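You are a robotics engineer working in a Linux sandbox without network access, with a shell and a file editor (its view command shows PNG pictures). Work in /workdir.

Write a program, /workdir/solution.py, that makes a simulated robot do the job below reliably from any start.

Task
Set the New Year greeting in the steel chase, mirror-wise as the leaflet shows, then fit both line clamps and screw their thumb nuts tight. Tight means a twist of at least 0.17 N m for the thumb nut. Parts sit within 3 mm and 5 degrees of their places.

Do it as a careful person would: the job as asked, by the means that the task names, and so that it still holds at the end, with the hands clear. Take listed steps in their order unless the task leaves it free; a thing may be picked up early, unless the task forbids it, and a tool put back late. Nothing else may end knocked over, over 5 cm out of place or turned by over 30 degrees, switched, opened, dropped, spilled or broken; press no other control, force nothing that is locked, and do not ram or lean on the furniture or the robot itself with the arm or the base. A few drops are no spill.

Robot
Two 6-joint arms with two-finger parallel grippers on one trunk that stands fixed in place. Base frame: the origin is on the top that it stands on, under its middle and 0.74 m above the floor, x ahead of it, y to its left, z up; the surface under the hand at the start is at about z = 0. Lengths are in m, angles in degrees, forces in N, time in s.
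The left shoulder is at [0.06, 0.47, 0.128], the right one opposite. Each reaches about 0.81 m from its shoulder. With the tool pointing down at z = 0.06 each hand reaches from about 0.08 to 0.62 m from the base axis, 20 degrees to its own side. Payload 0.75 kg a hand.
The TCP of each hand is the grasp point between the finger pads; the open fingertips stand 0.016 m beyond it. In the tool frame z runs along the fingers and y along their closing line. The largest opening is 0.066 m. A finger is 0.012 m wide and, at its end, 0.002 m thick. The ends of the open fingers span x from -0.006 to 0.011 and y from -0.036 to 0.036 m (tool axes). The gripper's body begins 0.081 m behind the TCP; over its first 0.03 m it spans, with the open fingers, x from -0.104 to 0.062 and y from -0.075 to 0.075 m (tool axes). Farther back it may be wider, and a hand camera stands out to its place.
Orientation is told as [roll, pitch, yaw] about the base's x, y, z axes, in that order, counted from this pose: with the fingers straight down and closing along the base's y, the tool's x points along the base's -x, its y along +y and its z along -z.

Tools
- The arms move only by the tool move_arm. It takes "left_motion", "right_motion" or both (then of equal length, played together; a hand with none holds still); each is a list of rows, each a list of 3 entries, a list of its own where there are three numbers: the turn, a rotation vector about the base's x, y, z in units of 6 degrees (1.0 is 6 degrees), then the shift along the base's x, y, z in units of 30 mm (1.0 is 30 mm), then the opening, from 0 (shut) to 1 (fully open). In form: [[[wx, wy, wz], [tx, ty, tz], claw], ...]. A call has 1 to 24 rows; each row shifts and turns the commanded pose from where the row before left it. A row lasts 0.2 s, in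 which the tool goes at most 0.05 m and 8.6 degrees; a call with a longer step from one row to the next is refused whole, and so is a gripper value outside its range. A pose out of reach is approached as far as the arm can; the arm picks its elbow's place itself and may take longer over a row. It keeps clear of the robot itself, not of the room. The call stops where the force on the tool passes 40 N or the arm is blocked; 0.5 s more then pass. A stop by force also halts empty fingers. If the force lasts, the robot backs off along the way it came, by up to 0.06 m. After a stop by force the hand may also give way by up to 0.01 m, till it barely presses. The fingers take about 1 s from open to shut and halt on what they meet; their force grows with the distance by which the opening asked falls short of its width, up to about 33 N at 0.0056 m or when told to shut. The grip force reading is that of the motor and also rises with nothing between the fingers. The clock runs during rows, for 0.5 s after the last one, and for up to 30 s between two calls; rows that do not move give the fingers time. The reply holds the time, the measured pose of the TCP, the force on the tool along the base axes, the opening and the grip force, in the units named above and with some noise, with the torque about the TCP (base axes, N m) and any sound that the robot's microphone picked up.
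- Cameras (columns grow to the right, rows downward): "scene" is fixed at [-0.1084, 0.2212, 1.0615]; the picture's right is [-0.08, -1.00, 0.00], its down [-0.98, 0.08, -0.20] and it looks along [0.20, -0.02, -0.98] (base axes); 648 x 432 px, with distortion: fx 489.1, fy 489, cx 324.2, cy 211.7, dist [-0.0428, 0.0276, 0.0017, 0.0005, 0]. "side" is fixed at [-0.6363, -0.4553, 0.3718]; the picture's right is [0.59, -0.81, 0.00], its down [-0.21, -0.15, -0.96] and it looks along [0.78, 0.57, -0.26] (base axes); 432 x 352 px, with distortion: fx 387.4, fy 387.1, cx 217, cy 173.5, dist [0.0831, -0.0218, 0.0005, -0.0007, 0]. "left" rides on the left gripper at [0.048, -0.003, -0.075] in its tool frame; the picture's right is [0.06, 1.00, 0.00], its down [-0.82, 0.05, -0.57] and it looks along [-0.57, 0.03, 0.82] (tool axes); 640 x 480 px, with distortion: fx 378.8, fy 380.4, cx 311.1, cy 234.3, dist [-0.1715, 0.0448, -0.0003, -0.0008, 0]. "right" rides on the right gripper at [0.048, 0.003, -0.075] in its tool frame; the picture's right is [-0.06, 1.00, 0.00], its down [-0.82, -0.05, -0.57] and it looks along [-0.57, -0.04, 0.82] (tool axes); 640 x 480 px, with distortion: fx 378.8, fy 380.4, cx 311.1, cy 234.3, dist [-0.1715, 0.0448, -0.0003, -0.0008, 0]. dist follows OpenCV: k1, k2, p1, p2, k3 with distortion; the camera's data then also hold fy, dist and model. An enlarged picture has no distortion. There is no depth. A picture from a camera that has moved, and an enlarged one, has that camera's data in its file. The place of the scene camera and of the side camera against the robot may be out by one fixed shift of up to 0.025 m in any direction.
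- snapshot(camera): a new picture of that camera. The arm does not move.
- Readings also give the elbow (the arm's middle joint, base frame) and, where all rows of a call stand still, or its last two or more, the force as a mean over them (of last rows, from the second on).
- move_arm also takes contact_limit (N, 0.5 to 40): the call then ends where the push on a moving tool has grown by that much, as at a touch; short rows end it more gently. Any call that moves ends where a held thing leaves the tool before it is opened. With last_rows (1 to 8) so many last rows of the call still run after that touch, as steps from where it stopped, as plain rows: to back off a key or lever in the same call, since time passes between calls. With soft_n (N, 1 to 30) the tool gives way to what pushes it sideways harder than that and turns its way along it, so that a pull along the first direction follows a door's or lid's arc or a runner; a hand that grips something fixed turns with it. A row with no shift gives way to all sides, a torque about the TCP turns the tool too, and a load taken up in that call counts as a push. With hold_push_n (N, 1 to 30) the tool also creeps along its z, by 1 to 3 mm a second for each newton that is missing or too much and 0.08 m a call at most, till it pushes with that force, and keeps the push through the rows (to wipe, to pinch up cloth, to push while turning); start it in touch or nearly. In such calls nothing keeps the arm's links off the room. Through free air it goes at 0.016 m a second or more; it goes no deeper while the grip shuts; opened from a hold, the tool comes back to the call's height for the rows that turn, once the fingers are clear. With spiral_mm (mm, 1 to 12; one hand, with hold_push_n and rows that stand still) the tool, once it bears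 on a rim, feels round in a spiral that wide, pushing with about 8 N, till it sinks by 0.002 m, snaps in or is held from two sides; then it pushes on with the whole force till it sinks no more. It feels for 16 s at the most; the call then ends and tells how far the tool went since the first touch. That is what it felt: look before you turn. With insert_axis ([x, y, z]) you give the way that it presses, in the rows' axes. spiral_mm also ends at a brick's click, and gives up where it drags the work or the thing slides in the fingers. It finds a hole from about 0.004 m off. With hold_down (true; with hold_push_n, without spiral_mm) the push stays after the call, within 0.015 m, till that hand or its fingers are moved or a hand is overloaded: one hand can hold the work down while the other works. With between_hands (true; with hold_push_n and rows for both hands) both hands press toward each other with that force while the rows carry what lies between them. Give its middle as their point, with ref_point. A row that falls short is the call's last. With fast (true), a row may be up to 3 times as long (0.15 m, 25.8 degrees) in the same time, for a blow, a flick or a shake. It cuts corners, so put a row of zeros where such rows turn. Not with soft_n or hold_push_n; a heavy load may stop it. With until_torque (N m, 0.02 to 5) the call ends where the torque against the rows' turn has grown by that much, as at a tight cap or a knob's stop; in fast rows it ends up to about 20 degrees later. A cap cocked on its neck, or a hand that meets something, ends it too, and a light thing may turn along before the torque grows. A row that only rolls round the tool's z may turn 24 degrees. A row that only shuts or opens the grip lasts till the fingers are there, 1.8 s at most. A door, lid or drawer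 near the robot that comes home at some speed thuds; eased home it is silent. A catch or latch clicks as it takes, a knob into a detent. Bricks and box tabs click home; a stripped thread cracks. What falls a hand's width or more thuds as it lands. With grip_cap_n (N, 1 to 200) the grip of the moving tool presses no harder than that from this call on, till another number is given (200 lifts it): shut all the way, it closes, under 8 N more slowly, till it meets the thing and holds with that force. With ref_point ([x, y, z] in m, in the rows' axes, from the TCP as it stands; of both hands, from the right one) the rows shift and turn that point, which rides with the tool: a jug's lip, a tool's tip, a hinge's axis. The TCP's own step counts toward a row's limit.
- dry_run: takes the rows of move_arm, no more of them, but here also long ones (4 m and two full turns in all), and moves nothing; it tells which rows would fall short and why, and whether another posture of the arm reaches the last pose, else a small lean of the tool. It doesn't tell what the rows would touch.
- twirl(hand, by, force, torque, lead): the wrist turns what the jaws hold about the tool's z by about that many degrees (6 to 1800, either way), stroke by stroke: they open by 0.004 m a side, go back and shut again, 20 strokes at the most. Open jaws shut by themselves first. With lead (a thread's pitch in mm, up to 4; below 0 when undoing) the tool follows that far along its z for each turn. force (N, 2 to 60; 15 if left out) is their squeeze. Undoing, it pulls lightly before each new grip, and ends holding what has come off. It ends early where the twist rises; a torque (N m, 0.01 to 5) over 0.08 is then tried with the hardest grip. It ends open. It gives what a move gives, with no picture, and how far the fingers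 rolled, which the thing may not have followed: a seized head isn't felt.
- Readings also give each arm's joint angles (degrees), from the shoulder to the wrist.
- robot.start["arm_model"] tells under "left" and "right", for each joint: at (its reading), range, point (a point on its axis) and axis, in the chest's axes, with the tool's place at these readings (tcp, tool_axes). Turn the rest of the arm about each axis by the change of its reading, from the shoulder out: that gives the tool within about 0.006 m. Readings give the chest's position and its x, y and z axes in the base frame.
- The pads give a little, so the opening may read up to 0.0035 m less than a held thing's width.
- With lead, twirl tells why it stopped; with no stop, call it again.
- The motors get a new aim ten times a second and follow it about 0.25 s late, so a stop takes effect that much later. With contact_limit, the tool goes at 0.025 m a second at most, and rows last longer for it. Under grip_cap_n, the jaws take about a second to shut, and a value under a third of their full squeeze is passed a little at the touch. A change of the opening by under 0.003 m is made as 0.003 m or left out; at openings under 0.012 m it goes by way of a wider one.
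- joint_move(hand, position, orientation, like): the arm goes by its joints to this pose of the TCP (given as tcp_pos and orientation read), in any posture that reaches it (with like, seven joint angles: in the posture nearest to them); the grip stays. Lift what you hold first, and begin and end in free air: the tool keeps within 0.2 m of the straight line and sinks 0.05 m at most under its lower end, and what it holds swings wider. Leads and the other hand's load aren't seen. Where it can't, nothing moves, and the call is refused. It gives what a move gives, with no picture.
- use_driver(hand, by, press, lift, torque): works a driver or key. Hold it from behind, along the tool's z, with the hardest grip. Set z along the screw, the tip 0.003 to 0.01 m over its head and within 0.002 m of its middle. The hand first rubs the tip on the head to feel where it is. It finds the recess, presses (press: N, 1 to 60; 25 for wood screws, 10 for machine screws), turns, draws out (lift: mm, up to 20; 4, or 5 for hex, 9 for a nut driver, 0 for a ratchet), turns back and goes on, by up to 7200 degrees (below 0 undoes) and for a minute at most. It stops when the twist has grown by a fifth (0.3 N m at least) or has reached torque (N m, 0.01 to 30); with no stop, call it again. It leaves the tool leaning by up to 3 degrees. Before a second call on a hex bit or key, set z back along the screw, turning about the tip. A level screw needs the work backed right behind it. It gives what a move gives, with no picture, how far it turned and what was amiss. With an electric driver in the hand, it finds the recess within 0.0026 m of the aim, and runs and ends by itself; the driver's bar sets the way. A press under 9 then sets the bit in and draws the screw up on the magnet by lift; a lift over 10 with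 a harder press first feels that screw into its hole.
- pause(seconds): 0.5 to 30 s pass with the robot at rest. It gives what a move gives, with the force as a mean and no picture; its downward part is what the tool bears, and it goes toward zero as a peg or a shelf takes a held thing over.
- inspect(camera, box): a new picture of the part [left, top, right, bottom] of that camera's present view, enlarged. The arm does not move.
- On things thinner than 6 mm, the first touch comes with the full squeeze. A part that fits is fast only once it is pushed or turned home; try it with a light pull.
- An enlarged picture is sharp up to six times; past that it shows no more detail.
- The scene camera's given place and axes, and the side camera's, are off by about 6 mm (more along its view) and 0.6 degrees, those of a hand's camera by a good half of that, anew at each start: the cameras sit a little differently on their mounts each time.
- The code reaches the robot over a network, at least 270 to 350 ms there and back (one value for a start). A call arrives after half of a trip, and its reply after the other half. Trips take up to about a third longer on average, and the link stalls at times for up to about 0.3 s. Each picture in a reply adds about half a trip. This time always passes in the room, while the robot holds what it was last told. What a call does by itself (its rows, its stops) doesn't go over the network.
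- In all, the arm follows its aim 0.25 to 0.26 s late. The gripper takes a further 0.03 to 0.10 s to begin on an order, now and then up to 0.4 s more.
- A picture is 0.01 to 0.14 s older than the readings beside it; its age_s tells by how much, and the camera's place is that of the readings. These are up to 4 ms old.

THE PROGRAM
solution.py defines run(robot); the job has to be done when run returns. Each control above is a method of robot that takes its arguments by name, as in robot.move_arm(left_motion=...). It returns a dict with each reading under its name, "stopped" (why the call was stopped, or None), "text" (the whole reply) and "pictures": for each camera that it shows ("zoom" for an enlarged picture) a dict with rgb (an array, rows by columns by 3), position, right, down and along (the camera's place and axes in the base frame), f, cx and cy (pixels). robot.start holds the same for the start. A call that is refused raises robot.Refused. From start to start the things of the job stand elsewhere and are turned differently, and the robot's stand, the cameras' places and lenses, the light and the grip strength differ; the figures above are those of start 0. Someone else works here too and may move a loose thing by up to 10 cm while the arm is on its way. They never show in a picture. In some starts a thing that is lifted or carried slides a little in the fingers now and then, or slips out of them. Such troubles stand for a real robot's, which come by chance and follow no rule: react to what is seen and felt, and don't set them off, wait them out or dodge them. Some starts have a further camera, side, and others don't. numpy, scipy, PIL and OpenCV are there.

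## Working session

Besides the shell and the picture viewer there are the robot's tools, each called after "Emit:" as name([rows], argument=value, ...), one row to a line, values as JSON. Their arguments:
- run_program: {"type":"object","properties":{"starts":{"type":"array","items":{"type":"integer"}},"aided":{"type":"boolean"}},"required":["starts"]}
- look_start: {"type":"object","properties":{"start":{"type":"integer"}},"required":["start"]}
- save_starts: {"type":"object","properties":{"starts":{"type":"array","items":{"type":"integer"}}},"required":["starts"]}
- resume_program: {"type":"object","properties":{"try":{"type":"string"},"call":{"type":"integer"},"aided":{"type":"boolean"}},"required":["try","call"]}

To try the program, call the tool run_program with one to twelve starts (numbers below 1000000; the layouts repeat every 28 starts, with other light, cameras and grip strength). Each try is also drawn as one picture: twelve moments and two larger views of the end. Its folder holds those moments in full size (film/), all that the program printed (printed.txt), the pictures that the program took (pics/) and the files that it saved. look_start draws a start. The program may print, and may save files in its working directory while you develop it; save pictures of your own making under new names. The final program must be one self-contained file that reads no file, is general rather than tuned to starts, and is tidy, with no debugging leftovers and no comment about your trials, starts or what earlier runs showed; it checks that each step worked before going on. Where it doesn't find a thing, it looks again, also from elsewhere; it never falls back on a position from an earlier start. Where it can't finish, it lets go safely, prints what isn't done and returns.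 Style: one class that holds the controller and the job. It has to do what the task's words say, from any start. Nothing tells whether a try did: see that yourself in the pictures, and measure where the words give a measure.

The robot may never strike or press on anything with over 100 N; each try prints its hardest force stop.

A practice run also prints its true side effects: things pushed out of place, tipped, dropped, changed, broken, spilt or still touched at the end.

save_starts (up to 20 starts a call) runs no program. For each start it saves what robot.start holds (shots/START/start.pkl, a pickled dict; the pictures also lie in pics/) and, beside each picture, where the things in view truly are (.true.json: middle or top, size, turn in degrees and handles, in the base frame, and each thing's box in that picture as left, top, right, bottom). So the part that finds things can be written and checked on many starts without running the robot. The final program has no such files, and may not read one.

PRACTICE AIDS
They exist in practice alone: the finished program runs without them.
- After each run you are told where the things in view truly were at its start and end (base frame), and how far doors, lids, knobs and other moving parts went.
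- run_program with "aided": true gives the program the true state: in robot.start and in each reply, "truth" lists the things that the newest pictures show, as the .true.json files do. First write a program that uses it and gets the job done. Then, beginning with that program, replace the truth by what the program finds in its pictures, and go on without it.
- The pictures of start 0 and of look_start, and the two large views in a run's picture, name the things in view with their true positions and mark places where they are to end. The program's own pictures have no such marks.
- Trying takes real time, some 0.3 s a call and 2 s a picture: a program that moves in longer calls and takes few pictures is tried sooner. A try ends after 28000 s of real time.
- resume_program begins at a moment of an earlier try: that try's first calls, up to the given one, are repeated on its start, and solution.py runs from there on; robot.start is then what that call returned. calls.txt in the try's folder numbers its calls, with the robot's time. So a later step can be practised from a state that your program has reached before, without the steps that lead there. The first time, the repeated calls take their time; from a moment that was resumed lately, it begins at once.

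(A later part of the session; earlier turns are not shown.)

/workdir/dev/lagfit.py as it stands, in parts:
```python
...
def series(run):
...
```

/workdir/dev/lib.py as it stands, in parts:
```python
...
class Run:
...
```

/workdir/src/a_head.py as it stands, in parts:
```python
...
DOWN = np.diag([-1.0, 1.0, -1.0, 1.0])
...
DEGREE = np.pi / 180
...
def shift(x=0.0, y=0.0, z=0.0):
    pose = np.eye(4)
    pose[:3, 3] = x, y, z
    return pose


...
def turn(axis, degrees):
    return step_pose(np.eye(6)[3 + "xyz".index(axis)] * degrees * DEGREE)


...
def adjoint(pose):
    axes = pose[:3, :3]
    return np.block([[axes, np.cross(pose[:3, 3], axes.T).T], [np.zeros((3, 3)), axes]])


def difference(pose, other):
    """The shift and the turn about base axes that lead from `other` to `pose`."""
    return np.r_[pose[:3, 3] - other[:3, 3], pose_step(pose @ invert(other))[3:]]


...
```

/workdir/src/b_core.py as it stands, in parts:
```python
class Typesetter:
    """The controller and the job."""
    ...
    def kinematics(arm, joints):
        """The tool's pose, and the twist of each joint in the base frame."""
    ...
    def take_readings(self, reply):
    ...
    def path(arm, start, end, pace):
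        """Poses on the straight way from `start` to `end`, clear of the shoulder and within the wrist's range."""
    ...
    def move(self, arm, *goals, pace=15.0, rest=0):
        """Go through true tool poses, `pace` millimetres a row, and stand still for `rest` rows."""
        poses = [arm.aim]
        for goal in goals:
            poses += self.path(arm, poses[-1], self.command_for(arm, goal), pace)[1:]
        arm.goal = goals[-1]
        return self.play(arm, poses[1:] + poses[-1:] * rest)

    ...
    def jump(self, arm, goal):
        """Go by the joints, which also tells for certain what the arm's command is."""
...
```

```bash
cd /workdir; cat dev/tail2.py; cat dev/build.sh; cat dev/ed.py; cat dev/n.sh; cat dev/show.py; ls dev runs
```

```text
# ======================= dev only
import pickle, json, time, traceback, glob, os
np.set_printoptions(precision=1, suppress=True, linewidth=200)
RESUME=None
LIMIT=10
NOTES=[];SPY=None;FITS=[];SETBACKS=[];SAVES={};DEPTHS=[0]
def note(*a):
    NOTES.append(f'[{SPY.n} {SPY.t:.0f}s] '+' '.join(str(x) for x in a))
def six(T):
    v=pose_step(T); v[3:]/=DEGREE; return v
class Spy:
    def __init__(s, robot):
        s.r=robot; s.start=robot.start; s.Refused=robot.Refused; s.log={}; s.t=0; s.n=RESUME[1] if RESUME else 0; s.last=s.start; s.truth=s.start.get('truth'); s.pics=[]; s.truths={}
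    def __getattr__(s, name):
        def call(**kw):
            s.n+=1
            try: r=getattr(s.r,name)(**kw)
            except s.Refused as e:
                s.log[s.n]=(name,kw,e.args); note('REFUSED',name,e); raise
            s.t=r.get('time_s',s.t)
            if 'left_opening' in r: s.last=r
            if name=='snapshot': s.pics.append(s.n); s.truth=r.get('truth'); s.truths[s.n]=s.truth
            s.log[s.n]=(name,kw,{k:v for k,v in r.items() if k not in('pictures','truth','text')})
            if r.get('stopped'): note('STOP',r['stopped'][:90])
            odd=[l[:200] for l in r.get('text','').split('\n') if not l.startswith(('left_','right_','chest','time_s','taken','stopped','every row')) and 'joints allow' not in l and l]
            if odd: note('TEXT',[o[:110] for o in odd])
            return r
        return call
NAMES={'blank':'space','h':'H','a':'A','p':'P','y':'Y','star':'star','two':'2','nought':'0','seven':'7','line':'clamp','steel':'chase'}
def truth_list(T):
    out=[]
    for t in T or []:
        w=t['name'].split();k=NAMES.get(w[0]) or NAMES.get(w[1],t['name'])
        out.append((k,shift(*np.array(t['centre'])*1e3)@turn('z',t['yaw']),t.get('tilt',0)))
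    return out
class Dev(Typesetter):
    class Setback(Exception):
        def __init__(s,*a):
            super().__init__(*a); note('SETBACK',*a); SETBACKS.append(f'{SPY.n}:{str(a[0])[:50]}')
    def fit(self, picture, mask, shape, seen, expected, covariance, spans):
        f=super().fit(picture, mask, shape, seen, expected, covariance, spans)
        kind=[k for k,v in self.shapes.items() if v is shape]
        self.lastfit=f;self.lastlike=1
        if spans[0]!=4: FITS.append(dict(call=getattr(picture,'call',0),kind=kind[0] if kind else 'fingers',start=seen,expected=expected,cov=covariance,seen=f.seen,share=f.share,shown=f.shown,surprise=f.surprise,spans=spans,op=picture.arm.opening if picture.arm else 0,mask=cv2.imencode('.png',(mask*255).astype(np.uint8))[1]))
        return f
    def likeness(self,*a):
        self.lastlike=super().likeness(*a); return self.lastlike
    def look(self, arm):
        p=super().look(arm); p.call=SPY.n; FITS.append(dict(call=p.call,kind='camera',arm=arm.name,tool=self.tool(arm),seat=arm.seat.value,op=arm.opening,chase=self.where(self.chase))); return p
    def track(self, picture, thing, *a, **k):
        g=super().track(picture, thing, *a, **k); f=self.lastfit
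        note('   track',thing.kind,'held' if thing.carrier is picture.arm else '','OK' if g else 'FAIL',f'sh {f.share:.2f} vis {f.shown:.2f} like {self.lastlike:.2f} surp {f.surprise:.1f}',f.step/spread(1,1))
        return g
    def track_fingers(self,p):
        g=super().track_fingers(p); note('   fingers',g,p.arm.seat.value[:3,3]); return g
    def spot(self,p,c,r):
        f=super().spot(p,c,r); note('   spot',np.array(c[:2]),r,' '.join(f'{x.kind}:{x.merit:.2f}@{x.pose[0,3]:.0f},{x.pose[1,3]:.0f},{x.pose[2,3]:.0f}/{bearing(x.pose[:3,0]):.0f}' for x in f)); return f
    def best(self,options):
        o=super().best(options)
        if o: note(' plan',o.arm.name,o.thing.kind,f'cost {o.cost:.1f} head {bearing(-o.grasp[:3,0]):.0f} tilt {np.degrees(np.arcsin(o.grasp[2,0])):.0f}',o.goal[:2,3])
        return o
    def state(self,tag,arm):
        th=self.held(arm);r=SPY.last;C=self.where(self.chase)
        note('  '+tag,six(self.in_chase(th)) if th else '','err',C[:3,:3].T@(self.tool(arm)-arm.goal)[:3,3],'F',C[:3,:3].T@r[arm.name+'_ft_force'],'op',round(arm.opening,1))
    def pick(self,arm,thing,grasp):
        super().pick(arm,thing,grasp); note('  picked',(thing.pose.value-invert(grasp))[:3,3],'op',round(arm.opening,1),'N',SPY.last[arm.name+'_grip_force'])
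    def arrive(self,arm,goal,*a):
        n=SPY.n
        try: super().arrive(arm,goal,*a)
        finally: note('  arrive',(invert(goal)@self.tool(arm))[:3,3],'calls',SPY.n-n)
    def approach(self,arm,*a):
        super().approach(arm,*a); self.state('above',arm)
    def sink(self,arm,*a):
        n=SPY.n
        try: super().sink(arm,*a)
        finally: self.state(f'sunk/{SPY.n-n}',arm)
    def release(self,arm,*a):
        self.state('release',arm); super().release(arm,*a)
    def check(self,arm,step):
        try: super().check(arm,step)
        finally:
            if step.thing: note('  PLACED',step.kind,six(invert(step.place)@self.in_chase(step.thing)),'chase',six(self.where(self.chase))[[0,1,5]])
    def roll(self,arm,deg):
        r=super().roll(arm,deg); note('  roll',r,'j',np.degrees(arm.joints[5]).round(),'T',round(-np.dot(SPY.last[arm.name+'_ft_torque'],arm.reading[:3,2]),2),'op',round(arm.opening,1)); return r
    def take_nut(self,arm,step,*a):
        super().take_nut(arm,step,*a); note('  NUT',self.in_chase(step.thing)[:3,3].round(1),'chase',six(self.where(self.chase))[[0,1,5]])
    def wring(self,arm,*a):
        n=SPY.n;r=super().wring(arm,*a)
        note('  WRING',round(r,2),' '.join(f"{-np.dot(SPY.log[k][2][arm.name+'_ft_torque'],arm.reading[:3,2]):.2f}/{SPY.log[k][2][arm.name+'_opening']*1e3:.1f}" for k in range(n+1,SPY.n+1))); return r
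    def save(self):
        SAVES[SPY.n]=pickle.dumps({k:v for k,v in vars(self).items() if k not in('robot','shapes','lastfit')})
    def carry_out(self,step):
        if len(SETBACKS)>LIMIT: raise RuntimeError('too many setbacks')
        self.save(); note('STEP',self.done,step.kind); super().carry_out(step)
    def screw_nut(self,step):
        self.save(); super().screw_nut(step)
def run(robot):
    global SPY
    SPY=Spy(robot); job=None; t0=time.process_time()
    try:
        if RESUME:
            job=Dev.__new__(Dev); vars(job).update(pickle.loads(pickle.load(open(f'/workdir/runs/{RESUME[0]}/log.pkl','rb'))['saves'][RESUME[1]]))
            job.robot=SPY; job.shapes={k:shape_of(k) for k in SIZES}; job.prepare=lambda:None
        else: job=Dev(SPY)
        job.run()
    except Exception:
        note(traceback.format_exc()); print(traceback.format_exc()[-300:])
    SPY.snapshot(camera='scene')
    T=truth_list(SPY.truth);C=[p for k,p,_ in T if k=='chase']
    if C and job:
        C=C[0].copy();C[2,3]=0;worst=[]
        for s in job.steps[:-2]:
            E=[(np.linalg.norm((d:=invert(s.place@shift(z=SIZES[s.kind][2]/2))@invert(C)@p)[:3,3]),abs(wrap(bearing(d[:3,0]))),t) for k,p,t in T if k==s.kind]
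            e=min(E) if E else (99,0,0); worst.append(e)
        note('TRUTH',' '.join(f'{s.kind}:{e[0]:.1f}/{e[1]:.0f}/{e[2]}' for s,e in zip(job.steps,worst)))
        print('worst',np.max(worst,0))
    open('notes.txt','w').write('\n'.join(NOTES)+'\n'); pickle.dump(dict(log=SPY.log,fits=FITS,pics=SPY.pics,saves=SAVES,truths=SPY.truths),open('log.pkl','wb'))
    print('cpu',round(time.process_time()-t0),'setbacks',SETBACKS[:12])
#!/bin/bash
# build.sh [RUN CALL] : dev build;  build.sh final : clean build
cd /workdir
if [ "$1" = final ]; then cat src/a_head.py src/b_core.py src/c_job.py src/d_run.py > solution.py
else cat src/a_head.py src/b_core.py src/c_job.py dev/tail2.py > solution.py
  [ -n "$1" ] && sed -i "s/^RESUME=None/RESUME=('$1',$2)/" solution.py; fi
python -m py_compile solution.py
A,B,C,T='/workdir/src/a_head.py','/workdir/src/b_core.py','/workdir/src/c_job.py','/workdir/dev/tail2.py'
def sub(f,a,b):
    s=open(f).read(); assert s.count(a)==1,(f,a,s.count(a)); open(f,'w').write(s.replace(a,b))
def method(f,name,text):
    """replace a whole method (with its decorator)"""
    import re
    s=open(f).read(); m=re.search(r'(    @staticmethod\n)?    def '+name+r'\(.*?(?=\n    (@staticmethod|def |# ----)|\Z)',s,re.S); assert m,name
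    open(f,'w').write(s[:m.start()]+(text.strip('\n')+'\n' if text else '')+s[m.end()+(0 if text else 1):])
#!/bin/bash
# n.sh RUN from to [width]
awk -F'[][ ]' -v a=$2 -v b=$3 '$2>=a && $2<=b' /workdir/runs/$1/notes.txt | cut -c1-${4:-170}
# show.py RUN cols width call[:kind] ... : pictures with fitted outlines, optionally cropped round the kind
import sys;sys.path.insert(0,'/workdir/dev')
from lib import *
R=Run(sys.argv[1]);ims=[]
for a in sys.argv[4:]:
    c,_,k=a.partition(':');c=int(c);p=R.pic(c);im=cv2.imread(R.files[c]);S=1;o=np.zeros(2)
    fs=[f for f in R.fits if f['call']==c and f['kind'] not in('camera','fingers')]
    if k:
        f=[f for f in fs if f['kind']==k.rstrip('-')][-1];px=project(p,apply(f['seen'],[(0,0,SIZES[f['kind']][2])]))[0]
        o=np.clip(px-(107,80),0,(640-214,480-160)).astype(int);S=3
        im=cv2.resize(im[o[1]:o[1]+160,o[0]:o[0]+214],None,fx=3,fy=3,interpolation=cv2.INTER_CUBIC)
    if not k.endswith('-'):
      for f in fs:
        for x in (project(p,apply(f['seen'],shape_of(f['kind']).points))-o+.5)*S-.5:
            if abs(x).max()<3000: cv2.circle(im,tuple(np.round(x).astype(int)),1,(0,0,255) if f['kind']!='chase' else (0,255,255),-1)
    cv2.putText(im,a,(5,20),0,.7,(255,0,255),2);ims.append(im)
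mont(ims,int(sys.argv[2]),int(sys.argv[3]))
dev:
ba.py
ba2.py
base0.py
build.sh
coarse.py
creep.py
ed.py
exp1.py
exp2.py
exp3.py
exp4.py
exp5.py
exp6.py
exp7.py
exp8.py
fake.py
fing.py
fing2.py
four.py
geo.py
glyph0.py
glyph1.py
glyph2.py
k1.py
k2.py
k3.py
k4.py
lag2.py
lag3.py
lagfit.py
lay.py
lib.py
mont.py
n.sh
notes.sh
plot.py
reach.py
refit.py
sheet.py
show.py
spot1.py
spot2.py
spot3.py
spot4.py
t1.py
tail.py
tail2.py
top.py
tray1.py

runs:
003_start1
004_start20
005_start0
006_start20
006_start4
007_start20
008_start0
008_start20
009_start0
009_start20
010_start0
010_start20
010_start6
011_start20
012_start20
013_start0
014_start20
015_start20
016_start20
017_start10
017_start20
017_start25
017_start26
018_start1
018_start4
019_start0
019_start1
019_start4
019_start6
```

```bash
cd /workdir; dev/n.sh 019_start1 0 90 200 | head -120
```

```text
[9 12s]    fingers True [ 47.6   2.4 -77.8]
[9 12s]    track chase  OK sh 0.97 vis 0.91 like 1.00 surp 1.0 [-9.6 10.9 -0.9 -0.7 -0.9  1.2]
[13 16s]    track chase  OK sh 0.98 vis 0.71 like 1.00 surp 2.2 [ 0.6  0.3  0.9 -0.   0.4 -0.1]
[18 22s]    track chase  OK sh 0.94 vis 0.84 like 1.00 surp 1.3 [ 0.1  0.   0.2  0.1 -0.2 -0.1]
[25 34s]    fingers True [ 49.1  -4.7 -76.4]
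[25 34s]    track chase  OK sh 0.98 vis 0.75 like 1.00 surp 2.5 [ 5.   4.4 -0.8  1.9  1.   1.3]
[29 38s]    track chase  OK sh 0.90 vis 0.72 like 1.00 surp 1.1 [ 0.6  0.3  0.1  0.1 -0.2  0. ]
[34 44s]    track chase  OK sh 0.95 vis 0.87 like 1.00 surp 0.8 [-0.3 -0.2  0.1 -0.1  0.2 -0. ]
[39 50s]    spot [165.5 224.5] 90 6:0.81@125,186,7/-64 Y:0.80@171,207,7/-65 nut:0.47@212,242,7/-1
[43 56s]    spot [ 82.8 222.8] 90 nut:0.98@128,302,7/0 P:0.86@36,260,7/-66 A:0.82@104,233,7/-65 2:0.80@58,213,7/-66 6:0.80@126,186,7/-64 star:0.72@82,281,7/-65 space:0.49@80,166,7/114
[47 63s]    spot [ 36.7 226.7] 90 nut:0.93@128,302,7/-0 P:0.86@36,260,7/-66 2:0.81@58,213,7/-65 star:0.73@82,281,7/-65 space:0.47@79,166,7/115
[51 69s]    spot [166.7 306.7] 90 nut:0.97@127,301,7/-0 clamp:0.90@204,254,7/-65 H:0.83@173,323,7/115
[55 76s]    spot [220. 240.] 90 clamp:0.90@204,255,7/-65
[62 88s]    spot [ 206.2 -213.8] 90 clamp:0.93@263,-210,7/-86 V:0.81@116,-246,7/-85 2:0.74@215,-238,7/-86 star:0.73@165,-242,7/-85 space:0.50@211,-187,7/95
[66 94s]    spot [ 135.4 -200. ] 90 P:0.82@161,-190,7/-85 V:0.80@115,-246,7/-85 7:0.78@111,-194,7/-86 star:0.74@165,-242,7/-86
[70 100s]    spot [  85. -215.] 90 0:0.86@120,-297,7/95 V:0.80@115,-246,7/-85 R:0.79@169,-293,7/-86 7:0.78@111,-194,7/-86
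[70 100s] STEP 0 space
[71 100s]  plan right space cost 0.0 head 180 tilt 0 [ 210.4 -180.4]
[74 107s]    spot [ 210.9 -186.9] 16 space:0.37@211,-187,7/95
[74 107s]    track space  OK sh 0.97 vis 1.00 like 1.00 surp 0.3 [ 0.2 -0.   0.6 -0.   0.1 -0. ]
[76 109s]    track space  OK sh 0.88 vis 1.00 like 1.00 surp 1.4 [ 0.3  0.3  0.2 -0.   0.1  0.2]
[77 111s]   arrive [-0.4  0.9 -0.4] calls 1
[78 111s]    track space  OK sh 0.80 vis 1.00 like 1.00 surp 0.9 [ 0.1 -0.2  0.4  0.1 -0.  -0.1]
[79 113s]   picked [ 0.4  0.  -0.7] op 16.8 N 33.2
[83 118s]    track space held OK sh 0.96 vis 0.46 like 1.00 surp 1.5 [-1.5  0.1 -3.7  0.  -0.9  0. ]
[83 118s]    track chase  OK sh 0.86 vis 0.36 like 1.00 surp 0.5 [ 0.2 -0.3  0.2 -0.   0.   0. ]
[85 120s]    track space held OK sh 0.97 vis 0.46 like 1.00 surp 1.4 [-1.6  0.1 -3.5  0.  -0.8  0. ]
[85 120s]    track chase  OK sh 0.80 vis 0.35 like 1.00 surp 0.8 [ 0.3 -0.   0.3 -0.  -0.   0.1]
[86 121s]   above [41.3 21.  15.8  0.  -0.2 -0. ] err [ 0.3 -0.  -3.2] F [-5.  -0.1  2.1] op 16.8
[87 123s]   sunk/1 [39.8 20.6  9.8  0.   0.2 -0.1] err [-1.  -0.4  2.8] F [-2.6  0.3  3.3] op 16.8
[89 126s]   release [45.6 21.1  7.1 -0.   0.2 -0.1] err [-3.   0.1 -0.4] F [-13.5  -1.2   7.3] op 16.8
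```

```bash
cd /workdir; dev/n.sh 019_start1 395 470 200 | head -90; cat dev/lib.py; cat dev/lag3.py
```

```text
[395 535s]    track star held OK sh 0.87 vis 0.81 like 0.94 surp 0.2 [ 0.2 -0.   0.4 -0.  -0.1  0. ]
[395 535s]    track chase  OK sh 0.98 vis 0.33 like 1.00 surp 0.3 [-0.2 -0.1  0.   0.  -0.   0. ]
[396 536s]   above [ 43.7 -20.6  20.   -0.1  -0.1  -0.1] err [0.3 0.4 1. ] F [-2.8 -0.6  3.1] op 17.1
[397 538s]   sunk/1 [ 42.8 -21.3   7.2  -0.1  -0.1   0. ] err [-0.6 -0.3  0.2] F [-1.8  0.8  4.7] op 17.1
[399 541s]   release [ 38.7 -21.2   7.2   0.   -0.1   0. ] err [ 3.2 -0.3 -0.3] F [14.2  3.6  5.3] op 17.1
[402 545s]    track chase  OK sh 0.90 vis 0.49 like 1.00 surp 1.6 [ 1.  -0.2 -0.4  0.   0.   0.1]
[402 545s]    track star  OK sh 0.85 vis 1.00 like 0.96 surp 0.6 [-0.7 -0.2 -0.8  0.   0.   0. ]
[402 545s]   PLACED star [ 0.  -0.2 -0.   0.   0.   0. ] chase [ 219.8   -6.6 -118.5]
[402 545s] STEP 13 clamp
[403 545s]  plan right clamp cost 2.9 head -0 tilt -16 [ 263.8 -215. ]
[407 553s]    spot [ 263.4 -209.9] 16 clamp:0.92@263,-210,7/-85
[407 553s]    track clamp  OK sh 0.98 vis 1.00 like 1.00 surp 0.8 [-0.9  0.   1.   0.   0.2  0. ]
[409 556s]    track clamp  OK sh 1.00 vis 1.00 like 1.00 surp 1.4 [ 0.1 -0.4  0.   0.1  0.1  0. ]
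[410 558s]   arrive [-1.1  0.8  1.2] calls 1
[411 558s]    track clamp  OK sh 1.00 vis 1.00 like 1.00 surp 0.7 [-0.1 -0.   0.2  0.   0.1 -0.1]
[412 560s]   picked [ 1.1  0.  -1.5] op 17.4 N 33.0
[416 567s]    track clamp held OK sh 0.98 vis 0.64 like 1.00 surp 0.8 [ 0.5 -0.1 -0.7  0.1  0.9 -0.1]
[416 567s]    track chase  OK sh 0.95 vis 0.20 like 1.00 surp 1.0 [-0.5  0.2  0.3  0.  -0.  -0.2]
[418 569s]    track clamp held OK sh 0.98 vis 0.63 like 1.00 surp 0.4 [ 0.4 -0.  -0.5  0.   0.1  0. ]
[418 569s]    track chase  OK sh 0.87 vis 0.19 like 1.00 surp 1.0 [ 0.2  0.1  0.5  0.  -0.  -0. ]
[419 570s]   above [-73.7  21.2  31.1  -0.3   0.3 180. ] err [-0.1  0.2 -2. ] F [-5.  -0.2  3. ] op 17.4
[420 572s]   sunk/1 [-73.4  21.9  22.9   0.5  -0.2 179.9] err [0.4 0.9 2. ] F [-3.3 -0.6  3.6] op 17.4
[421 572s]    track clamp held OK sh 1.00 vis 0.63 like 1.00 surp 0.4 [ 0.4 -0.  -0.4  0.   0.1  0. ]
[421 572s]    track chase  OK sh 0.82 vis 0.15 like 1.00 surp 1.4 [-0.7  0.3 -0.4  0.   0.  -0. ]
[430 588s] SETBACK the clamp does not go in
[430 588s]   sunk/9 [ -74.2   21.4   14.7   -1.5   -0.  -178.6] err [-0.2 -1.6  6.8] F [ 2.9 -0.7 10.9] op 17.4
[431 590s] STEP 13 clamp
[434 592s]    track clamp held OK sh 0.86 vis 0.62 like 1.00 surp 2.4 [ 0.   0.2  0.  -0.2  0.6 -0.1]
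[434 592s]    track chase  OK sh 0.90 vis 0.19 like 1.00 surp 1.4 [ 1.  -0.4  0.1  0.  -0.1 -0.3]
[436 594s]    track clamp held OK sh 0.85 vis 0.62 like 1.00 surp 1.3 [-0.   0.1  0.1 -0.1  0.2 -0.1]
[436 594s]    track chase  OK sh 0.88 vis 0.18 like 1.00 surp 4.0 [-0.2  0.   1.9 -0.  -0.   0. ]
[437 596s]   above [-73.   21.2  24.8  -0.1  -0.2 179.7] err [ 0.6  0.1 -8.2] F [-14.6  -1.8  -0.2] op 17.4
[438 597s]   sunk/1 [-74.5  20.4  20.8   1.1  -0.1 179.9] err [-0.6 -0.6 -0.1] F [-9.2 -0.5  2.2] op 17.4
[439 597s]    track clamp held OK sh 0.92 vis 0.62 like 1.00 surp 0.6 [ 0.   0.  -0.  -0.1  0.2 -0.1]
[439 597s]    track chase  OK sh 0.78 vis 0.15 like 1.00 surp 1.9 [-0.2  0.2 -0.7  0.  -0.  -0.1]
[448 613s] SETBACK the clamp does not go in
[448 613s]   sunk/9 [ -74.7   20.8   14.    -1.8   -0.5 -179.1] err [-0.6  2.   6.1] F [-1.5  2.   6.1] op 17.4
[449 615s] STEP 13 clamp
[452 617s]    track clamp held OK sh 0.96 vis 0.63 like 1.00 surp 1.2 [-0.2 -0.1  0.1 -0.   0.2 -0. ]
[452 617s]    track chase  OK sh 0.95 vis 0.21 like 1.00 surp 0.9 [ 0.   0.  -0.3  0.1 -0.   0.1]
[454 619s]    track clamp held OK sh 0.98 vis 0.63 like 1.00 surp 0.6 [-0.2 -0.1  0.2 -0.   0.  -0. ]
[454 619s]    track chase  OK sh 0.93 vis 0.20 like 1.00 surp 0.7 [ 0.3 -0.  -0.1  0.  -0.  -0. ]
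[455 621s]   above [-74.5  20.4  35.4   1.1   0.1 179.8] err [-0.5 -0.6  2.5] F [-3.  -0.3 -0.1] op 17.4
[460 628s]   sunk/5 [ -73.7   21.7   23.9   -0.3   -0.1 -179.9] err [2.5 0.3 2.9] F [14.8  1.  -1.3] op 17.4
[461 628s]    track clamp held OK sh 0.98 vis 0.63 like 1.00 surp 0.4 [-0.1 -0.   0.1 -0.   0.1 -0. ]
[461 628s]    track chase  OK sh 0.89 vis 0.15 like 1.00 surp 0.7 [-0.3 -0.1 -0.1  0.  -0.  -0.1]
[470 644s] SETBACK the clamp does not go in
[470 644s]   sunk/9 [ -73.8   21.    13.2   -0.4   -0.8 -179.1] err [ 0.  -1.7  5.2] F [-3.4 -1.   2.7] op 17.4
import sys,pickle,json,glob,os,numpy as np,cv2
exec(open('/workdir/src/a_head.py').read()+open('/workdir/src/b_core.py').read()+open('/workdir/src/c_job.py').read())
np.set_printoptions(precision=2,suppress=True,linewidth=220)
sys.path.insert(0,'/workdir/dev')
from mont import mont
def load_pic(f):
    d=json.load(open(f[:-4]+'.json')); d['rgb']=cv2.imread(f)[...,::-1].copy(); return d
class Run:
    def __init__(s,name):
        s.d='/workdir/runs/'+name; s.L=pickle.load(open(s.d+'/log.pkl','rb')); s.log=s.L['log']; s.fits=s.L['fits']
        if 'pics' in s.L:
            mine=sorted(glob.glob(s.d+'/pics/*.png'),key=lambda f:int(os.path.basename(f).split('_')[0]));s.files=dict(zip(s.L['pics'],mine[len(mine)-len(s.L['pics']):]));return
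        mine=sorted(glob.glob(s.d+'/pics/*.png'),key=lambda f:int(os.path.basename(f).split('_')[0]))
        files=(s.L.get('files') or []);n=sum(l[0]=='snapshot' for l in s.log)-len(files);files=files+mine[len(mine)-n:]
        s.files=dict(zip([i+1 for i,l in enumerate(s.log) if l[0] in('snapshot','inspect')],files))
    def pic(s,call): return Typesetter.as_picture(load_pic(s.files[call]))
    def fit(s,call,kind): return [f for f in s.fits if f['call']==call and f['kind']==kind][-1]
def flat(pic,plane,half,cell):
    im,_=Typesetter.overhead(pic,pic.clear,plane,int(half/cell),cell); return np.clip(im,0,255).astype(np.uint8)[...,::-1].copy()
def six(T):
    v=pose_step(T); v[3:]/=DEGREE; return v
import sys;sys.path.insert(0,'/workdir/dev')
from lagfit import *
import os
for run in sys.argv[1:]:
    f=f'tmp/lag_{run}.pkl'
    if not os.path.exists(f): pickle.dump(series(run),open(f,'wb'))
    S=pickle.load(open(f,'rb'))
    for i in(0,1):
        X=S[i];ok=(X[:,1]>44)&(X[:,3]>0)&(X[:,3]<8)&(np.abs(X[:,10:16]).max(1)<15);out=[]
        for j in range(6):
            mv=X[:,10+j];m=ok&(np.abs(mv)>(.1 if j in(0,3,5) else .3));u=(X[:,2]-400)/150;d=np.sign(mv)
            F=np.c_[u*0+1,u,d,d*u,np.clip(mv/X[:,3].clip(1),-3,3)][m];y=X[m,4+j];w=np.ones(len(y))
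            for _ in range(8):
                c=np.linalg.solve(F.T@(F*w[:,None])+.05*np.eye(5),F.T@(w*y));e=y-F@c;w=1/(1+(e/.25)**2)
            out.append(f'{run[4:]}{"LR"[i]} j{j+1} n{len(y):3d} '+' '.join(f'{a:5.2f}' for a in c)+f'  mad {1.48*np.median(np.abs(e)):.2f} p90 {np.percentile(np.abs(e),90):.2f}')
        yield_=out;globals().setdefault('ALL',[]).append(out)
for j in range(6):
    for o in ALL: print(o[j])
    print()
```

```bash
cd /workdir; cat dev/lagfit.py; for r in 019_start0 019_start1 019_start4 019_start6; do echo $r; grep -A1 " above " runs/$r/notes.txt | grep -v '^--' | paste - - | sed 's/\[[0-9]* [0-9]*s\]//g; s/  */ /g' | cut -c1-200 | grep -v "sunk/1 "; done
```

```text
import sys;sys.path.insert(0,'/workdir/dev')
from lib import *
def series(run):
    R=Run(run);st=int(run.split('start')[1])%28
    job=Typesetter(Record(start=pickle.load(open(f'shots/{st}/start.pkl','rb'))));out={0:[],1:[]};known={0:False,1:False};prev={}
    for n,(name,kw,r) in sorted(R.log.items()):
        if name not in('move_arm','joint_move') or not isinstance(r,dict): continue
        job.take_readings(r)
        for i,arm in enumerate(job.arms):
            last=None
            if name=='joint_move' and kw['hand']==arm.name:
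                arm.aim=shift(*np.array(kw['position'])*1e3);arm.aim[:3,:3]=Rotation.from_euler('xyz',kw['orientation'],True).as_matrix();arm.aim=arm.aim@DOWN;known[i]=True
            elif name=='move_arm' and arm.name+'_motion' in kw:
                for w,t,c in kw[arm.name+'_motion']: arm.aim=displaced(arm.aim,np.r_[np.array(t)*30,np.array(w)*6*DEGREE])
                if r['stopped']: known[i]=False
            else: continue
            P,tw=job.kinematics(arm,arm.joints);Jm=adjoint(shift(*-P[:3,3]))@tw
            if known[i] and i in prev:
                lag=np.linalg.solve(Jm,difference(arm.aim,arm.reading))/DEGREE
                d=difference(arm.reading,prev[i][0]);mv=np.linalg.solve(Jm,d)/DEGREE if np.linalg.norm(d[:3])<40 and np.linalg.norm(d[3:])<.2 else (arm.joints-prev[i][1])/DEGREE
                out[i].append(np.r_[n,arm.reading[2,3],np.hypot(*(arm.reading[:2,3]-arm.shoulder[:2])),len(kw.get(arm.name+'_motion',[])),lag,mv,arm.opening,r['time_s'],Jm.T@np.r_[np.array(r[arm.name+'_ft_force'])/1e3,r[arm.name+'_ft_torque']],name=='joint_move'])
            prev[i]=(arm.reading,arm.joints)
    return {k:np.array(v) for k,v in out.items()}
if __name__=='__main__':
    ims=[]
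    for run in sys.argv[1:]:
        S=series(run)
        for i in(0,1):
            X=S[i];X=X[(X[:,1]>48)&(X[:,3]>0)];row=[]
            for j in range(6):
                im=np.full((220,260,3),255,np.uint8);cv2.line(im,(130,0),(130,220),(200,200,200));
                for g in np.arange(-2,2.1,.5):cv2.line(im,(0,int(110-g*55)),(260,int(110-g*55)),(200,200,200) if g else (100,100,100))
                for x in X:
                    u=np.arcsinh(x[10+j]/.1)*18;c=np.clip((x[2]-150)/400,0,1)
                    cv2.circle(im,(int(130+u),int(110-x[4+j]*55)),2,(255*(1-c),0,255*c),-1)
                cv2.putText(im,f'{run[4:]} {"LR"[i]} j{j+1}',(3,14),0,.45,(0,0,0));row.append(im)
            ims.append(np.hstack(row))
    cv2.imwrite('tmp/m.png',np.vstack(ims))
019_start0
019_start1
 above [10. 21.5 18.8 -0.1 -0.2 -0.3] err [ 0.1 0.6 -0.2] F [1. 2.1 3. ] op 17.0	 SETBACK the A does not go in
 above [ 24.3 -22.2 14.2 -0.1 0.3 0.1] err [-1. -1.1 -4.8] F [4.4 4.3 1.5] op 16.9	 sunk/2 [ 26.6 -21.1 11. 0.2 -0.5 0. ] err [ 0.9 -2.2 4.1] F [-3.7 -5.5 1.6] op 16.9
 above [-74.5 20.4 35.4 1.1 0.1 179.8] err [-0.5 -0.6 2.5] F [-3. -0.3 -0.1] op 17.4	 sunk/5 [ -73.7 21.7 23.9 -0.3 -0.1 -179.9] err [2.5 0.3 2.9] F [14.8 1. -1.3] op 17.4
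 above [ -74.3 21.5 33.9 -0.1 -0.1 -180. ] err [-0.6 0.5 0.9] F [-3. -1.2 2.7] op 17.4	 sunk/2 [ -73.1 21.4 20.1 -0.4 -0.3 -180. ] err [-1.3 0.5 -0.9] F [-5.3 -0.2 4.8] op 17.4
 above [ -70.9 21. 30.8 1.2 0.3 -179.9] err [ 2.5 -0.1 -2.3] F [9.1 1.1 1.4] op 17.4	 SETBACK the clamp does not go in
 above [ -73.5 21.5 28.8 0.4 -0.2 -179.9] err [ 0.1 0.5 -4.2] F [-11.8 -1.2 0.9] op 17.4	 SETBACK the clamp does not go in
019_start4
 above [-35.3 -21.6 19.1 0.1 -0.1 0.1] err [-1. -0.7 0.1] F [ 1.2 -0.2 2.9] op 17.0	 SETBACK the star does not go in
 above [-33.7 -21.8 20.9 -0. -0.2 0.1] err [ 0.6 -0.8 1.9] F [ 5.1 -2.2 0.7] op 17.0	 sunk/9 [-34.3 -20.9 10.5 -0.4 -0.8 1.3] err [-0.2 -1.7 3.6] F [-2.7 -0.5 -1.8] op 17.0
 above [-74.3 20.4 32.7 -0.2 -0.2 179.9] err [-0.6 -0.6 -0.3] F [ 1.8 -1.1 3.3] op 17.3	 sunk/2 [-73.7 21.5 19.1 0.6 -0.1 180. ] err [-1.9 0.5 -1.8] F [-4.5 0. 2.1] op 17.3
 above [ 72.8 -21.3 33. 0. 0.1 -0.1] err [-0.9 -0.3 0. ] F [-1.8 3.7 3.3] op 17.3	 SETBACK the clamp does not go in
 above [ 74.5 -23. 31.6 -0. -0.1 -0.1] err [ 0.8 -2. -1.4] F [ 0.2 0.7 -1.7] op 17.3	 SETBACK the clamp does not go in
 above [ 73. -20.8 39.1 0.6 0.5 -0. ] err [-0.5 -0. 6.1] F [-1.6 3.4 2.7] op 17.3	 sunk/10 [ 74.7 -21.5 22.9 0.3 0.1 -0.1] err [1.5 2.7 1.8] F [-1.1 3.5 3.2] op 17.3
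019_start6
 above [-46.6 21.4 13.1 -0.1 -0.5 0.1] err [ 2.6 0.5 -6. ] F [ 0.6 -0.8 -0.4] op 17.2	 SETBACK the space does not go in
 above [ 25.3 -19.6 18.1 0. 0. -0.5] err [ 0.3 1.4 -0.9] F [-2.4 0.1 3.3] op 17.2	 SETBACK the 2 does not go in
 above [ 73.6 -20.9 32. 0. 0.1 -0.2] err [-0. 0.1 -1. ] F [-2.4 -0.8 4.2] op 17.5	 SETBACK the clamp does not go in
 above [ 73.8 -20.6 35. 0.2 0.2 0.3] err [0.2 0.3 1.9] F [0.7 0.3 2.1] op 17.5	 sunk/3 [ 74.8 -21.7 25.3 0.2 0.5 -0.2] err [ 0.1 -2.6 4.3] F [ 3.1 -0. 7.3] op 17.5
```

```bash
cd /workdir; cat > dev/trace.py <<'E'
# trace.py RUN from to : readings (chase axes, from the first), joint moves and lags
import sys;sys.path.insert(0,'/workdir/dev')
from lagfit import *
run,a,b=sys.argv[1],int(sys.argv[2]),int(sys.argv[3])
R=Run(run);f=f'tmp/lag_{run}.pkl'
if not os.path.exists(f): pickle.dump(series(run),open(f,'wb'))
S=pickle.load(open(f,'rb'));C=[x for x in R.fits if x['kind']=='camera' and x['call']<=b][-1]['chase'][:3,:3]
np.set_printoptions(precision=1,suppress=True,linewidth=220,floatmode='fixed',sign=' ')
p0=None
for n in range(a,b+1):
    name,kw,r=R.log[n]
    if name not in('move_arm','joint_move'): continue
    arm=kw.get('hand') or ('left' if 'left_motion' in kw else 'right');X=S[int(arm=='right')];x=X[X[:,0]==n]
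    p=C.T@np.array(r[arm+'_tcp_pos'])*1e3;p0=p*(1,1,0) if p0 is None else p0
    f2=lambda v:' '.join(f'{q:5.2f}' for q in v)
    print(n,arm[0],len(kw.get(arm+'_motion',[])),p-p0,'F',C.T@np.array(r[arm+'_ft_force']),*(('lag',f2(x[0,4:10]),'| mv',f2(x[0,10:16]),'r',int(x[0,2])) if len(x) else ()))
E
grep -n "A does not" runs/019_start1/notes.txt; grep -n "2 does not\|clamp does not" runs/019_start6/notes.txt; grep "star does not" runs/019_start4/notes.txt
```

```text
66:[143 201s] SETBACK the A does not go in
239:[392 554s] SETBACK the 2 does not go in
316:[525 753s] SETBACK the clamp does not go in
[308 404s] SETBACK the star does not go in
```

```bash
cd /workdir; python dev/trace.py 019_start1 128 143; echo; python dev/trace.py 019_start6 377 392; echo;  python dev/trace.py 019_start4 293 308; echo; python dev/trace.py 019_start6 498 510
```

```text
128 l 4 [  0.0   0.0  74.6] F [ 0.7 -0.2 -6.7] lag  0.07 -1.17 -0.59 -0.24 -0.29  0.44 | mv  0.21 -3.96 -5.01  0.06 11.50  0.26 r 243
129 l 11 [ 170.8  229.6   73.9] F [ -8.5 -11.1  -2.0] lag -0.36  0.10 -1.51  0.12  0.29 -0.58 | mv -8.10 50.40 -72.10 -0.40 20.80 -60.80 r 525
130 l 2 [ 173.2  232.3   59.3] F [ 2.2  1.6  3.8] lag -0.34  0.04 -0.37  0.16 -0.08 -0.36 | mv -0.03  1.01  1.03 -0.02 -2.76 -0.23 r 529
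132 l 1 [ 171.7  235.4   51.0] F [ 2.5  1.7  3.8] lag -0.28 -0.25  0.08  0.24 -0.62 -0.45 | mv -0.48  0.44  0.82  0.36 -1.64 -0.62 r 530
134 l 1 [ 171.7  236.5   45.9] F [ 1.0  2.1  3.0] lag -0.16 -0.29  0.16 -0.00 -0.54  0.10 | mv -0.25  0.05  0.91  0.46 -1.54 -0.93 r 531
135 l 4 [ 172.5  237.9   42.0] F [  4.7   4.1  16.9] lag  0.00  0.06  1.09 -0.25 -1.45  0.05 | mv -0.06  0.31  0.22  0.07 -0.87  0.44 r 532
136 l 2 [ 172.5  237.8   42.1] F [  8.0   8.7  14.4] lag  0.15  0.30  0.66 -0.27 -0.55  0.26 | mv  0.00 -0.55  1.00  0.01 -1.16 -0.07 r 532
137 l 4 [ 172.6  238.1   42.0] F [ -8.6 -10.9  10.1] lag -0.14  0.67 -0.02 -0.26 -0.52 -0.10 | mv -0.01  0.28 -0.50 -0.01  0.50  0.08 r 533
138 l 5 [ 172.7  238.0   42.0] F [  6.8   9.6  14.9] lag  0.23  0.03  1.13 -0.19 -0.68  0.22 | mv  0.04 -0.25  0.47 -0.07 -0.57  0.07 r 533
139 l 6 [ 173.3  238.8   42.1] F [-10.6 -12.3   9.4] lag -0.25  0.69 -0.04 -0.26 -0.52 -0.11 | mv -0.04  0.48 -0.91  0.08  0.78 -0.18 r 534
140 l 5 [ 173.9  239.8   42.3] F [  7.5   8.9  15.8] lag  0.15  0.09  1.08 -0.19 -0.39  0.24 | mv  0.00 -0.28  0.49 -0.10 -0.87  2.06 r 535
141 l 4 [ 173.5  239.5   42.2] F [-10.0 -11.4  10.2] lag -0.12  0.45  0.41 -0.18 -0.52 -0.11 | mv  0.00  0.27 -0.49 -0.01  0.68 -3.92 r 534
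142 l 4 [ 173.7  239.4   42.2] F [  7.6   9.3  15.3] lag  0.13  0.06  1.12 -0.12 -0.49  0.01 | mv  0.03 -0.25  0.48 -0.06 -0.57  0.17 r 534
143 l 4 [ 173.9  240.0   42.2] F [-6.3 -8.7  7.2] lag -0.17  0.57  0.18 -0.05 -0.11  0.19 | mv  0.01  0.16 -0.28 -0.08  0.16  3.53 r 535

377 r 4 [  0.0   0.0  72.9] F [-0.3 -0.0 -7.8] lag  0.21 -1.56 -0.87 -0.13  0.45  0.29 | mv -0.25 -3.97 -4.18  0.34 10.05 -0.51 r 274
378 r 9 [-225.1   54.7   75.9] F [12.8 -0.8 -2.0] lag -0.14 -0.15 -1.10  0.07  0.20  0.07 | mv -9.30 38.90 -57.80 -0.10 18.00 -2.40 r 499
379 r 3 [-229.6   54.9   59.5] F [-2.9 -0.0  3.7] lag -0.09 -0.54  0.45  0.02 -0.47  0.14 | mv -0.05  1.53  0.53  0.07 -2.57 -0.10 r 504
381 r 1 [-228.6   55.5   50.5] F [-2.7  0.3  4.0] lag -0.19 -0.44  0.27  0.01 -0.60  0.23 | mv  0.00 -0.01  1.81 -0.23 -2.32  0.03 r 503
383 r 1 [-229.8   57.8   44.8] F [-2.4  0.1  3.3] lag -0.01 -0.44  0.11  0.04 -0.33 -0.15 | mv -0.23  0.26  0.68 -0.10 -1.51  0.51 r 504
384 r 4 [-232.1   57.6   41.4] F [-5.5  0.6 18.0] lag  0.04  0.17  0.60  0.17 -0.72 -0.36 | mv  0.06  0.18  0.36 -0.10 -1.26 -0.11 r 506
385 r 2 [-232.3   57.6   41.3] F [-3.1  1.5 12.9] lag  0.27  0.25  0.46  0.16 -0.44 -0.05 | mv  0.00 -0.10  0.20  0.00 -0.30 -0.08 r 506
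386 r 4 [-232.4   57.5   41.3] F [-1.9 -0.6 13.4] lag -0.19  0.23  0.49  0.17 -0.54 -0.20 | mv  0.00  0.07 -0.13 -0.00  0.14 -0.31 r 507
387 r 5 [-232.5   57.5   41.3] F [-3.5  1.4 13.1] lag  0.40  0.19  0.55  0.26 -0.47  0.15 | mv  0.04 -0.04  0.08 -0.10 -0.12  0.28 r 507
388 r 6 [-232.6   57.4   41.3] F [-4.0 -1.3 14.6] lag -0.33  0.29  0.39  0.07 -0.38 -0.12 | mv -0.07  0.00 -0.01  0.21 -0.02 -0.53 r 507
389 r 5 [-232.6   57.3   41.3] F [  4.5   0.7  10.4] lag  0.20  0.28  0.39  0.28 -0.29 -0.46 | mv  0.09 -0.07  0.14 -0.21 -0.16 -1.04 r 507
390 r 4 [-233.1   57.8   41.4] F [ 2.6 -1.0 13.5] lag -0.15  0.31  0.36  0.16 -0.18  0.41 | mv -0.10  0.03 -0.08  0.10 -0.04  2.68 r 507
391 r 4 [-233.1   57.9   41.4] F [ 8.8  1.3  9.5] lag  0.39  0.30  0.39 -0.06 -0.13  0.62 | mv -0.09 -0.04  0.07  0.21 -0.10  0.25 r 507
392 r 4 [-233.0   57.4   41.3] F [ 4.7 -1.8 14.3] lag -0.12  0.32  0.33 -0.03 -0.16 -0.39 | mv  0.05  0.03 -0.03  0.01  0.06 -3.46 r 507

293 l 4 [  0.0   0.0  75.2] F [ 2.4 -0.6 -7.9] lag  0.06 -1.53 -0.93 -0.22  0.72  0.39 | mv -0.20 -5.60 -4.70  0.00 12.10 -0.70 r 198
294 l 10 [ 229.2 -146.6   77.0] F [-8.7  2.1 -1.8] lag  0.23 -0.37 -0.81  0.01  0.25  0.33 | mv 24.50 41.60 -50.90 -0.10  8.40 45.80 r 436
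295 l 3 [ 233.5 -148.4   60.6] F [ 1.1  0.6  4.1] lag  0.20 -0.64  0.46 -0.05 -0.32 -0.02 | mv  0.03  1.82  0.48  0.04 -2.72  0.36 r 440
297 l 1 [ 231.8 -148.5   51.7] F [ 1.1 -0.3  3.6] lag  0.31 -0.50  0.24 -0.21 -0.19  0.35 | mv  0.04  0.15  1.65  0.01 -2.34 -0.14 r 439
299 l 1 [ 231.2 -150.1   46.7] F [ 1.2 -0.2  2.9] lag  0.10 -0.28 -0.07 -0.03  0.04 -0.06 | mv  0.35  0.26  0.66 -0.34 -1.11  0.76 r 439
300 l 5 [ 232.8 -151.4   43.3] F [  0.3   0.3  20.1] lag -0.17  0.60  0.35  0.17 -0.68 -0.45 | mv  0.12  0.32  0.21 -0.07 -1.03  0.11 r 440
301 l 2 [ 233.1 -151.5   43.3] F [ 0.9 -0.1 19.9] lag -0.44  0.52  0.48  0.21 -0.63 -0.74 | mv  0.01 -0.00  0.01 -0.03 -0.10  0.03 r 441
302 l 4 [ 233.3 -151.6   43.3] F [-1.6  1.3 18.7] lag  0.05  0.71  0.17  0.24 -0.41 -0.27 | mv  0.02 -0.02  0.04 -0.03 -0.11  0.04 r 441
303 l 5 [ 233.4 -151.4   43.2] F [ 2.8 -3.6 19.2] lag -0.43  0.53  0.45 -0.19 -0.38 -0.25 | mv -0.22 -0.05  0.09  0.44 -0.18 -0.72 r 441
304 l 6 [ 233.9 -151.2   43.1] F [-2.9  2.9 16.8] lag  0.48  0.79  0.01 -0.17 -0.12  0.14 | mv -0.02  0.04 -0.04 -0.04 -0.07  0.50 r 441
305 l 5 [ 233.9 -151.2   43.1] F [ 2.6 -1.0 20.5] lag -0.26  0.58  0.35 -0.11 -0.20  0.38 | mv  0.02 -0.02  0.04 -0.05 -0.06  1.05 r 441
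306 l 4 [ 234.1 -151.2   43.1] F [-4.3  2.4 11.6] lag  0.28  0.72  0.11 -0.08 -0.11 -0.61 | mv  0.01  0.03 -0.05 -0.03  0.01 -2.48 r 442
307 l 4 [ 234.1 -151.2   43.1] F [-2.2  0.7 12.0] lag -0.23  0.57  0.37 -0.07 -0.19 -0.71 | mv -0.00 -0.01  0.02  0.01 -0.03 -0.41 r 442
308 l 4 [ 234.2 -150.9   43.1] F [-1.1  2.0 15.6] lag  0.19  0.71  0.11  0.14 -0.09  0.31 | mv  0.05  0.01 -0.01 -0.23  0.02  3.46 r 442

498 r 1 [  0.0   0.0  28.2] F [-0.2 -0.0  2.7] lag  0.20 -0.14  0.07  0.06 -0.03 -0.13 | mv  0.06  0.03  0.00 -0.00 -0.03  0.06 r 304
499 r 4 [  7.0   1.0  70.7] F [ 0.1 -0.2 -6.8] lag  0.26 -2.01 -1.02 -0.06  0.58  0.24 | mv  0.10 -4.90 -3.70  0.10 10.90 -0.30 r 297
500 r 6 [-141.6    9.9   77.2] F [11.4 -0.6 -3.4] lag -0.04 -0.02 -1.49 -0.05  0.76  0.32 | mv -0.40 23.60 -35.20  0.10  9.80  6.20 r 446
501 r 2 [-145.3   10.1   69.8] F [-2.0 -1.0  3.9] lag  0.02 -0.06 -0.34 -0.15  0.09  0.20 | mv -0.06  0.87  0.08  0.10 -1.44  0.10 r 450
503 r 2 [-147.8   12.0   58.5] F [-2.6 -0.7  3.6] lag -0.13 -0.23 -0.14  0.18 -0.08 -0.12 | mv -0.18  0.27  1.92 -0.21 -3.91 -0.04 r 452
505 r 1 [-147.7   12.5   52.0] F [-2.4 -0.8  4.2] lag -0.08 -0.23 -0.33  0.11  0.26 -0.19 | mv -0.10  0.75  0.12  0.06 -0.46  0.01 r 452
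506 r 4 [-148.3   12.8   49.4] F [-0.1 -0.0 18.6] lag -0.03  0.58  0.15  0.12 -0.63 -0.23 | mv -0.04  0.14  0.31 -0.00 -0.76 -0.09 r 453
507 r 2 [-148.5   12.8   49.2] F [-4.6  0.9 17.8] lag -0.05  0.30  0.56  0.12 -0.57 -0.27 | mv -0.00 -0.07  0.16  0.01 -0.29  0.02 r 453
508 r 2 [-148.6   12.7   49.2] F [-1.8  0.8 16.9] lag  0.15  0.47  0.28  0.22 -0.36 -0.13 | mv  0.04 -0.05  0.08 -0.11 -0.14  0.10 r 453
509 r 2 [-148.6   12.7   49.2] F [ 9.5 -0.7 12.8] lag  0.21  0.83 -0.32  0.22 -0.12 -0.07 | mv -0.00  0.00 -0.00  0.00  0.00 -0.00 r 453
510 r 2 [-148.7   12.7   49.2] F [14.6 -0.1 13.5] lag -0.01  1.04 -0.67  0.22 -0.08 -0.27 | mv  0.01  0.08 -0.13 -0.00  0.15 -0.00 r 453
```

```bash
cd /workdir; cat > dev/exp9.py <<'E'
import pickle
np.set_printoptions(precision=2, suppress=True, linewidth=200,floatmode='fixed',sign=' ')
def run(robot):
    job=Typesetter(robot);arm=job.arms[1];out=[]
    def rec(tag):
        P,tw=job.kinematics(arm,arm.joints);Jm=adjoint(shift(*-P[:3,3]))@tw
        d=difference(arm.aim,arm.reading);lag=np.linalg.solve(Jm,d)/DEGREE
        mv=np.linalg.solve(Jm,difference(arm.reading,rec.last))/DEGREE;rec.last=arm.reading
        out.append(f'{tag:10s} p {arm.reading[:3,3]-G[:3,3]} lag {lag} mv {np.clip(mv,-9,9)}')
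    rec.last=arm.reading
    G=shift(250,-60,130)@turn('z',30)@DOWN
    job.jump(arm,shift(z=40)@G);rec('jump')
    for i in range(4):
        job.take_readings(robot.pause(seconds=1.0));rec('pause')
    for pace in (10,10,10,3,3,3,1,1):
        job.move(arm,shift(z=40)@G);job.move(arm,shift(z=15)@G);rec('pre')
        job.move(arm,G,pace=pace);rec(f'down {pace}')
    for i in range(4):
        job.move(arm,G,rest=2);rec('rest')
    for i in range(10):
        job.move(arm,shift(z=-i-1)@G);rec('z-1')
    H=arm.goal
    for i in list(range(1,9))+list(range(7,-1,-1)):
        job.move(arm,H@shift(y=.5*i));rec(f'y {.5*i}')
    for i in list(range(1,9))+list(range(7,-1,-1)):
        job.move(arm,H@turn('z',.2*i));rec(f'roll {.2*i:.1f}')
    open('notes.txt','w').write('\n'.join(out)+'\n')
E
cat src/a_head.py src/b_core.py src/c_job.py dev/exp9.py > solution.py
```

```text
(no output)
```

Emit:
run_program(starts=[1])

```text
start 1: the program ran to its end; ended at 99 s after 75 calls; force stops 0; side effects: none; picture: runs/020_start1/film.png
truly, at the start (base frame, m): steel type chase middle [0.221, -0.006, 0.015], turned -119.0 degrees; blank spacer middle [0.211, -0.186, 0.017], turned -86.0 degrees; letter h type middle [0.177, 0.324, 0.019], turned -66.0 degrees; letter a type middle [0.107, 0.235, 0.019], turned -66.0 degrees; letter p type middle [0.161, -0.19, 0.019], turned -86.0 degrees; letter p type middle [0.04, 0.262, 0.019], turned -66.0 degrees; letter y type middle [0.174, 0.208, 0.019], turned -66.0 degrees; blank spacer middle [0.083, 0.167, 0.017], turned -66.0 degrees; line clamp middle [0.207, 0.256, 0.013], turned -66.0 degrees; star type middle [0.165, -0.242, 0.019], turned -86.0 degrees; figure two type middle [0.215, -0.238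, 0.019], turned -86.0 degrees; figure nought type middle [0.119, -0.297, 0.019], turned -86.0 degrees; figure two type middle [0.061, 0.215, 0.019], turned -66.0 degrees; figure seven type middle [0.111, -0.193, 0.019], turned -86.0 degrees; star type middle [0.085, 0.283, 0.019], turned -66.0 degrees; line clamp middle [0.263, -0.21, 0.013], turned -86.0 degrees
truly, at the end (base frame, m): steel type chase middle [0.221, -0.006, 0.015], turned -119.0 degrees; blank spacer middle [0.211, -0.186, 0.017], turned -86.0 degrees; letter h type middle [0.177, 0.324, 0.019], turned -66.0 degrees; letter a type middle [0.107, 0.235, 0.019], turned -66.0 degrees; letter p type middle [0.161, -0.19, 0.019], turned -86.0 degrees; letter p type middle [0.04, 0.262, 0.019], turned -66.0 degrees; letter y type middle [0.174, 0.208, 0.019], turned -66.0 degrees; blank spacer middle [0.083, 0.167, 0.017], turned -66.0 degrees; line clamp middle [0.207, 0.256, 0.013], turned -66.0 degrees; star type middle [0.165, -0.242, 0.019], turned -86.0 degrees; figure two type middle [0.215, -0.238, 0.019], turned -86.0 degrees; figure nought type middle [0.119, -0.297, 0.019], turned -86.0 degrees; figure two type middle [0.061, 0.215, 0.019], turned -66.0 degrees; figure seven type middle [0.111, -0.193, 0.019], turned -86.0 degrees; star type middle [0.085, 0.283, 0.019], turned -66.0 degrees; line clamp middle [0.263, -0.21, 0.013], turned -86.0 degrees
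```

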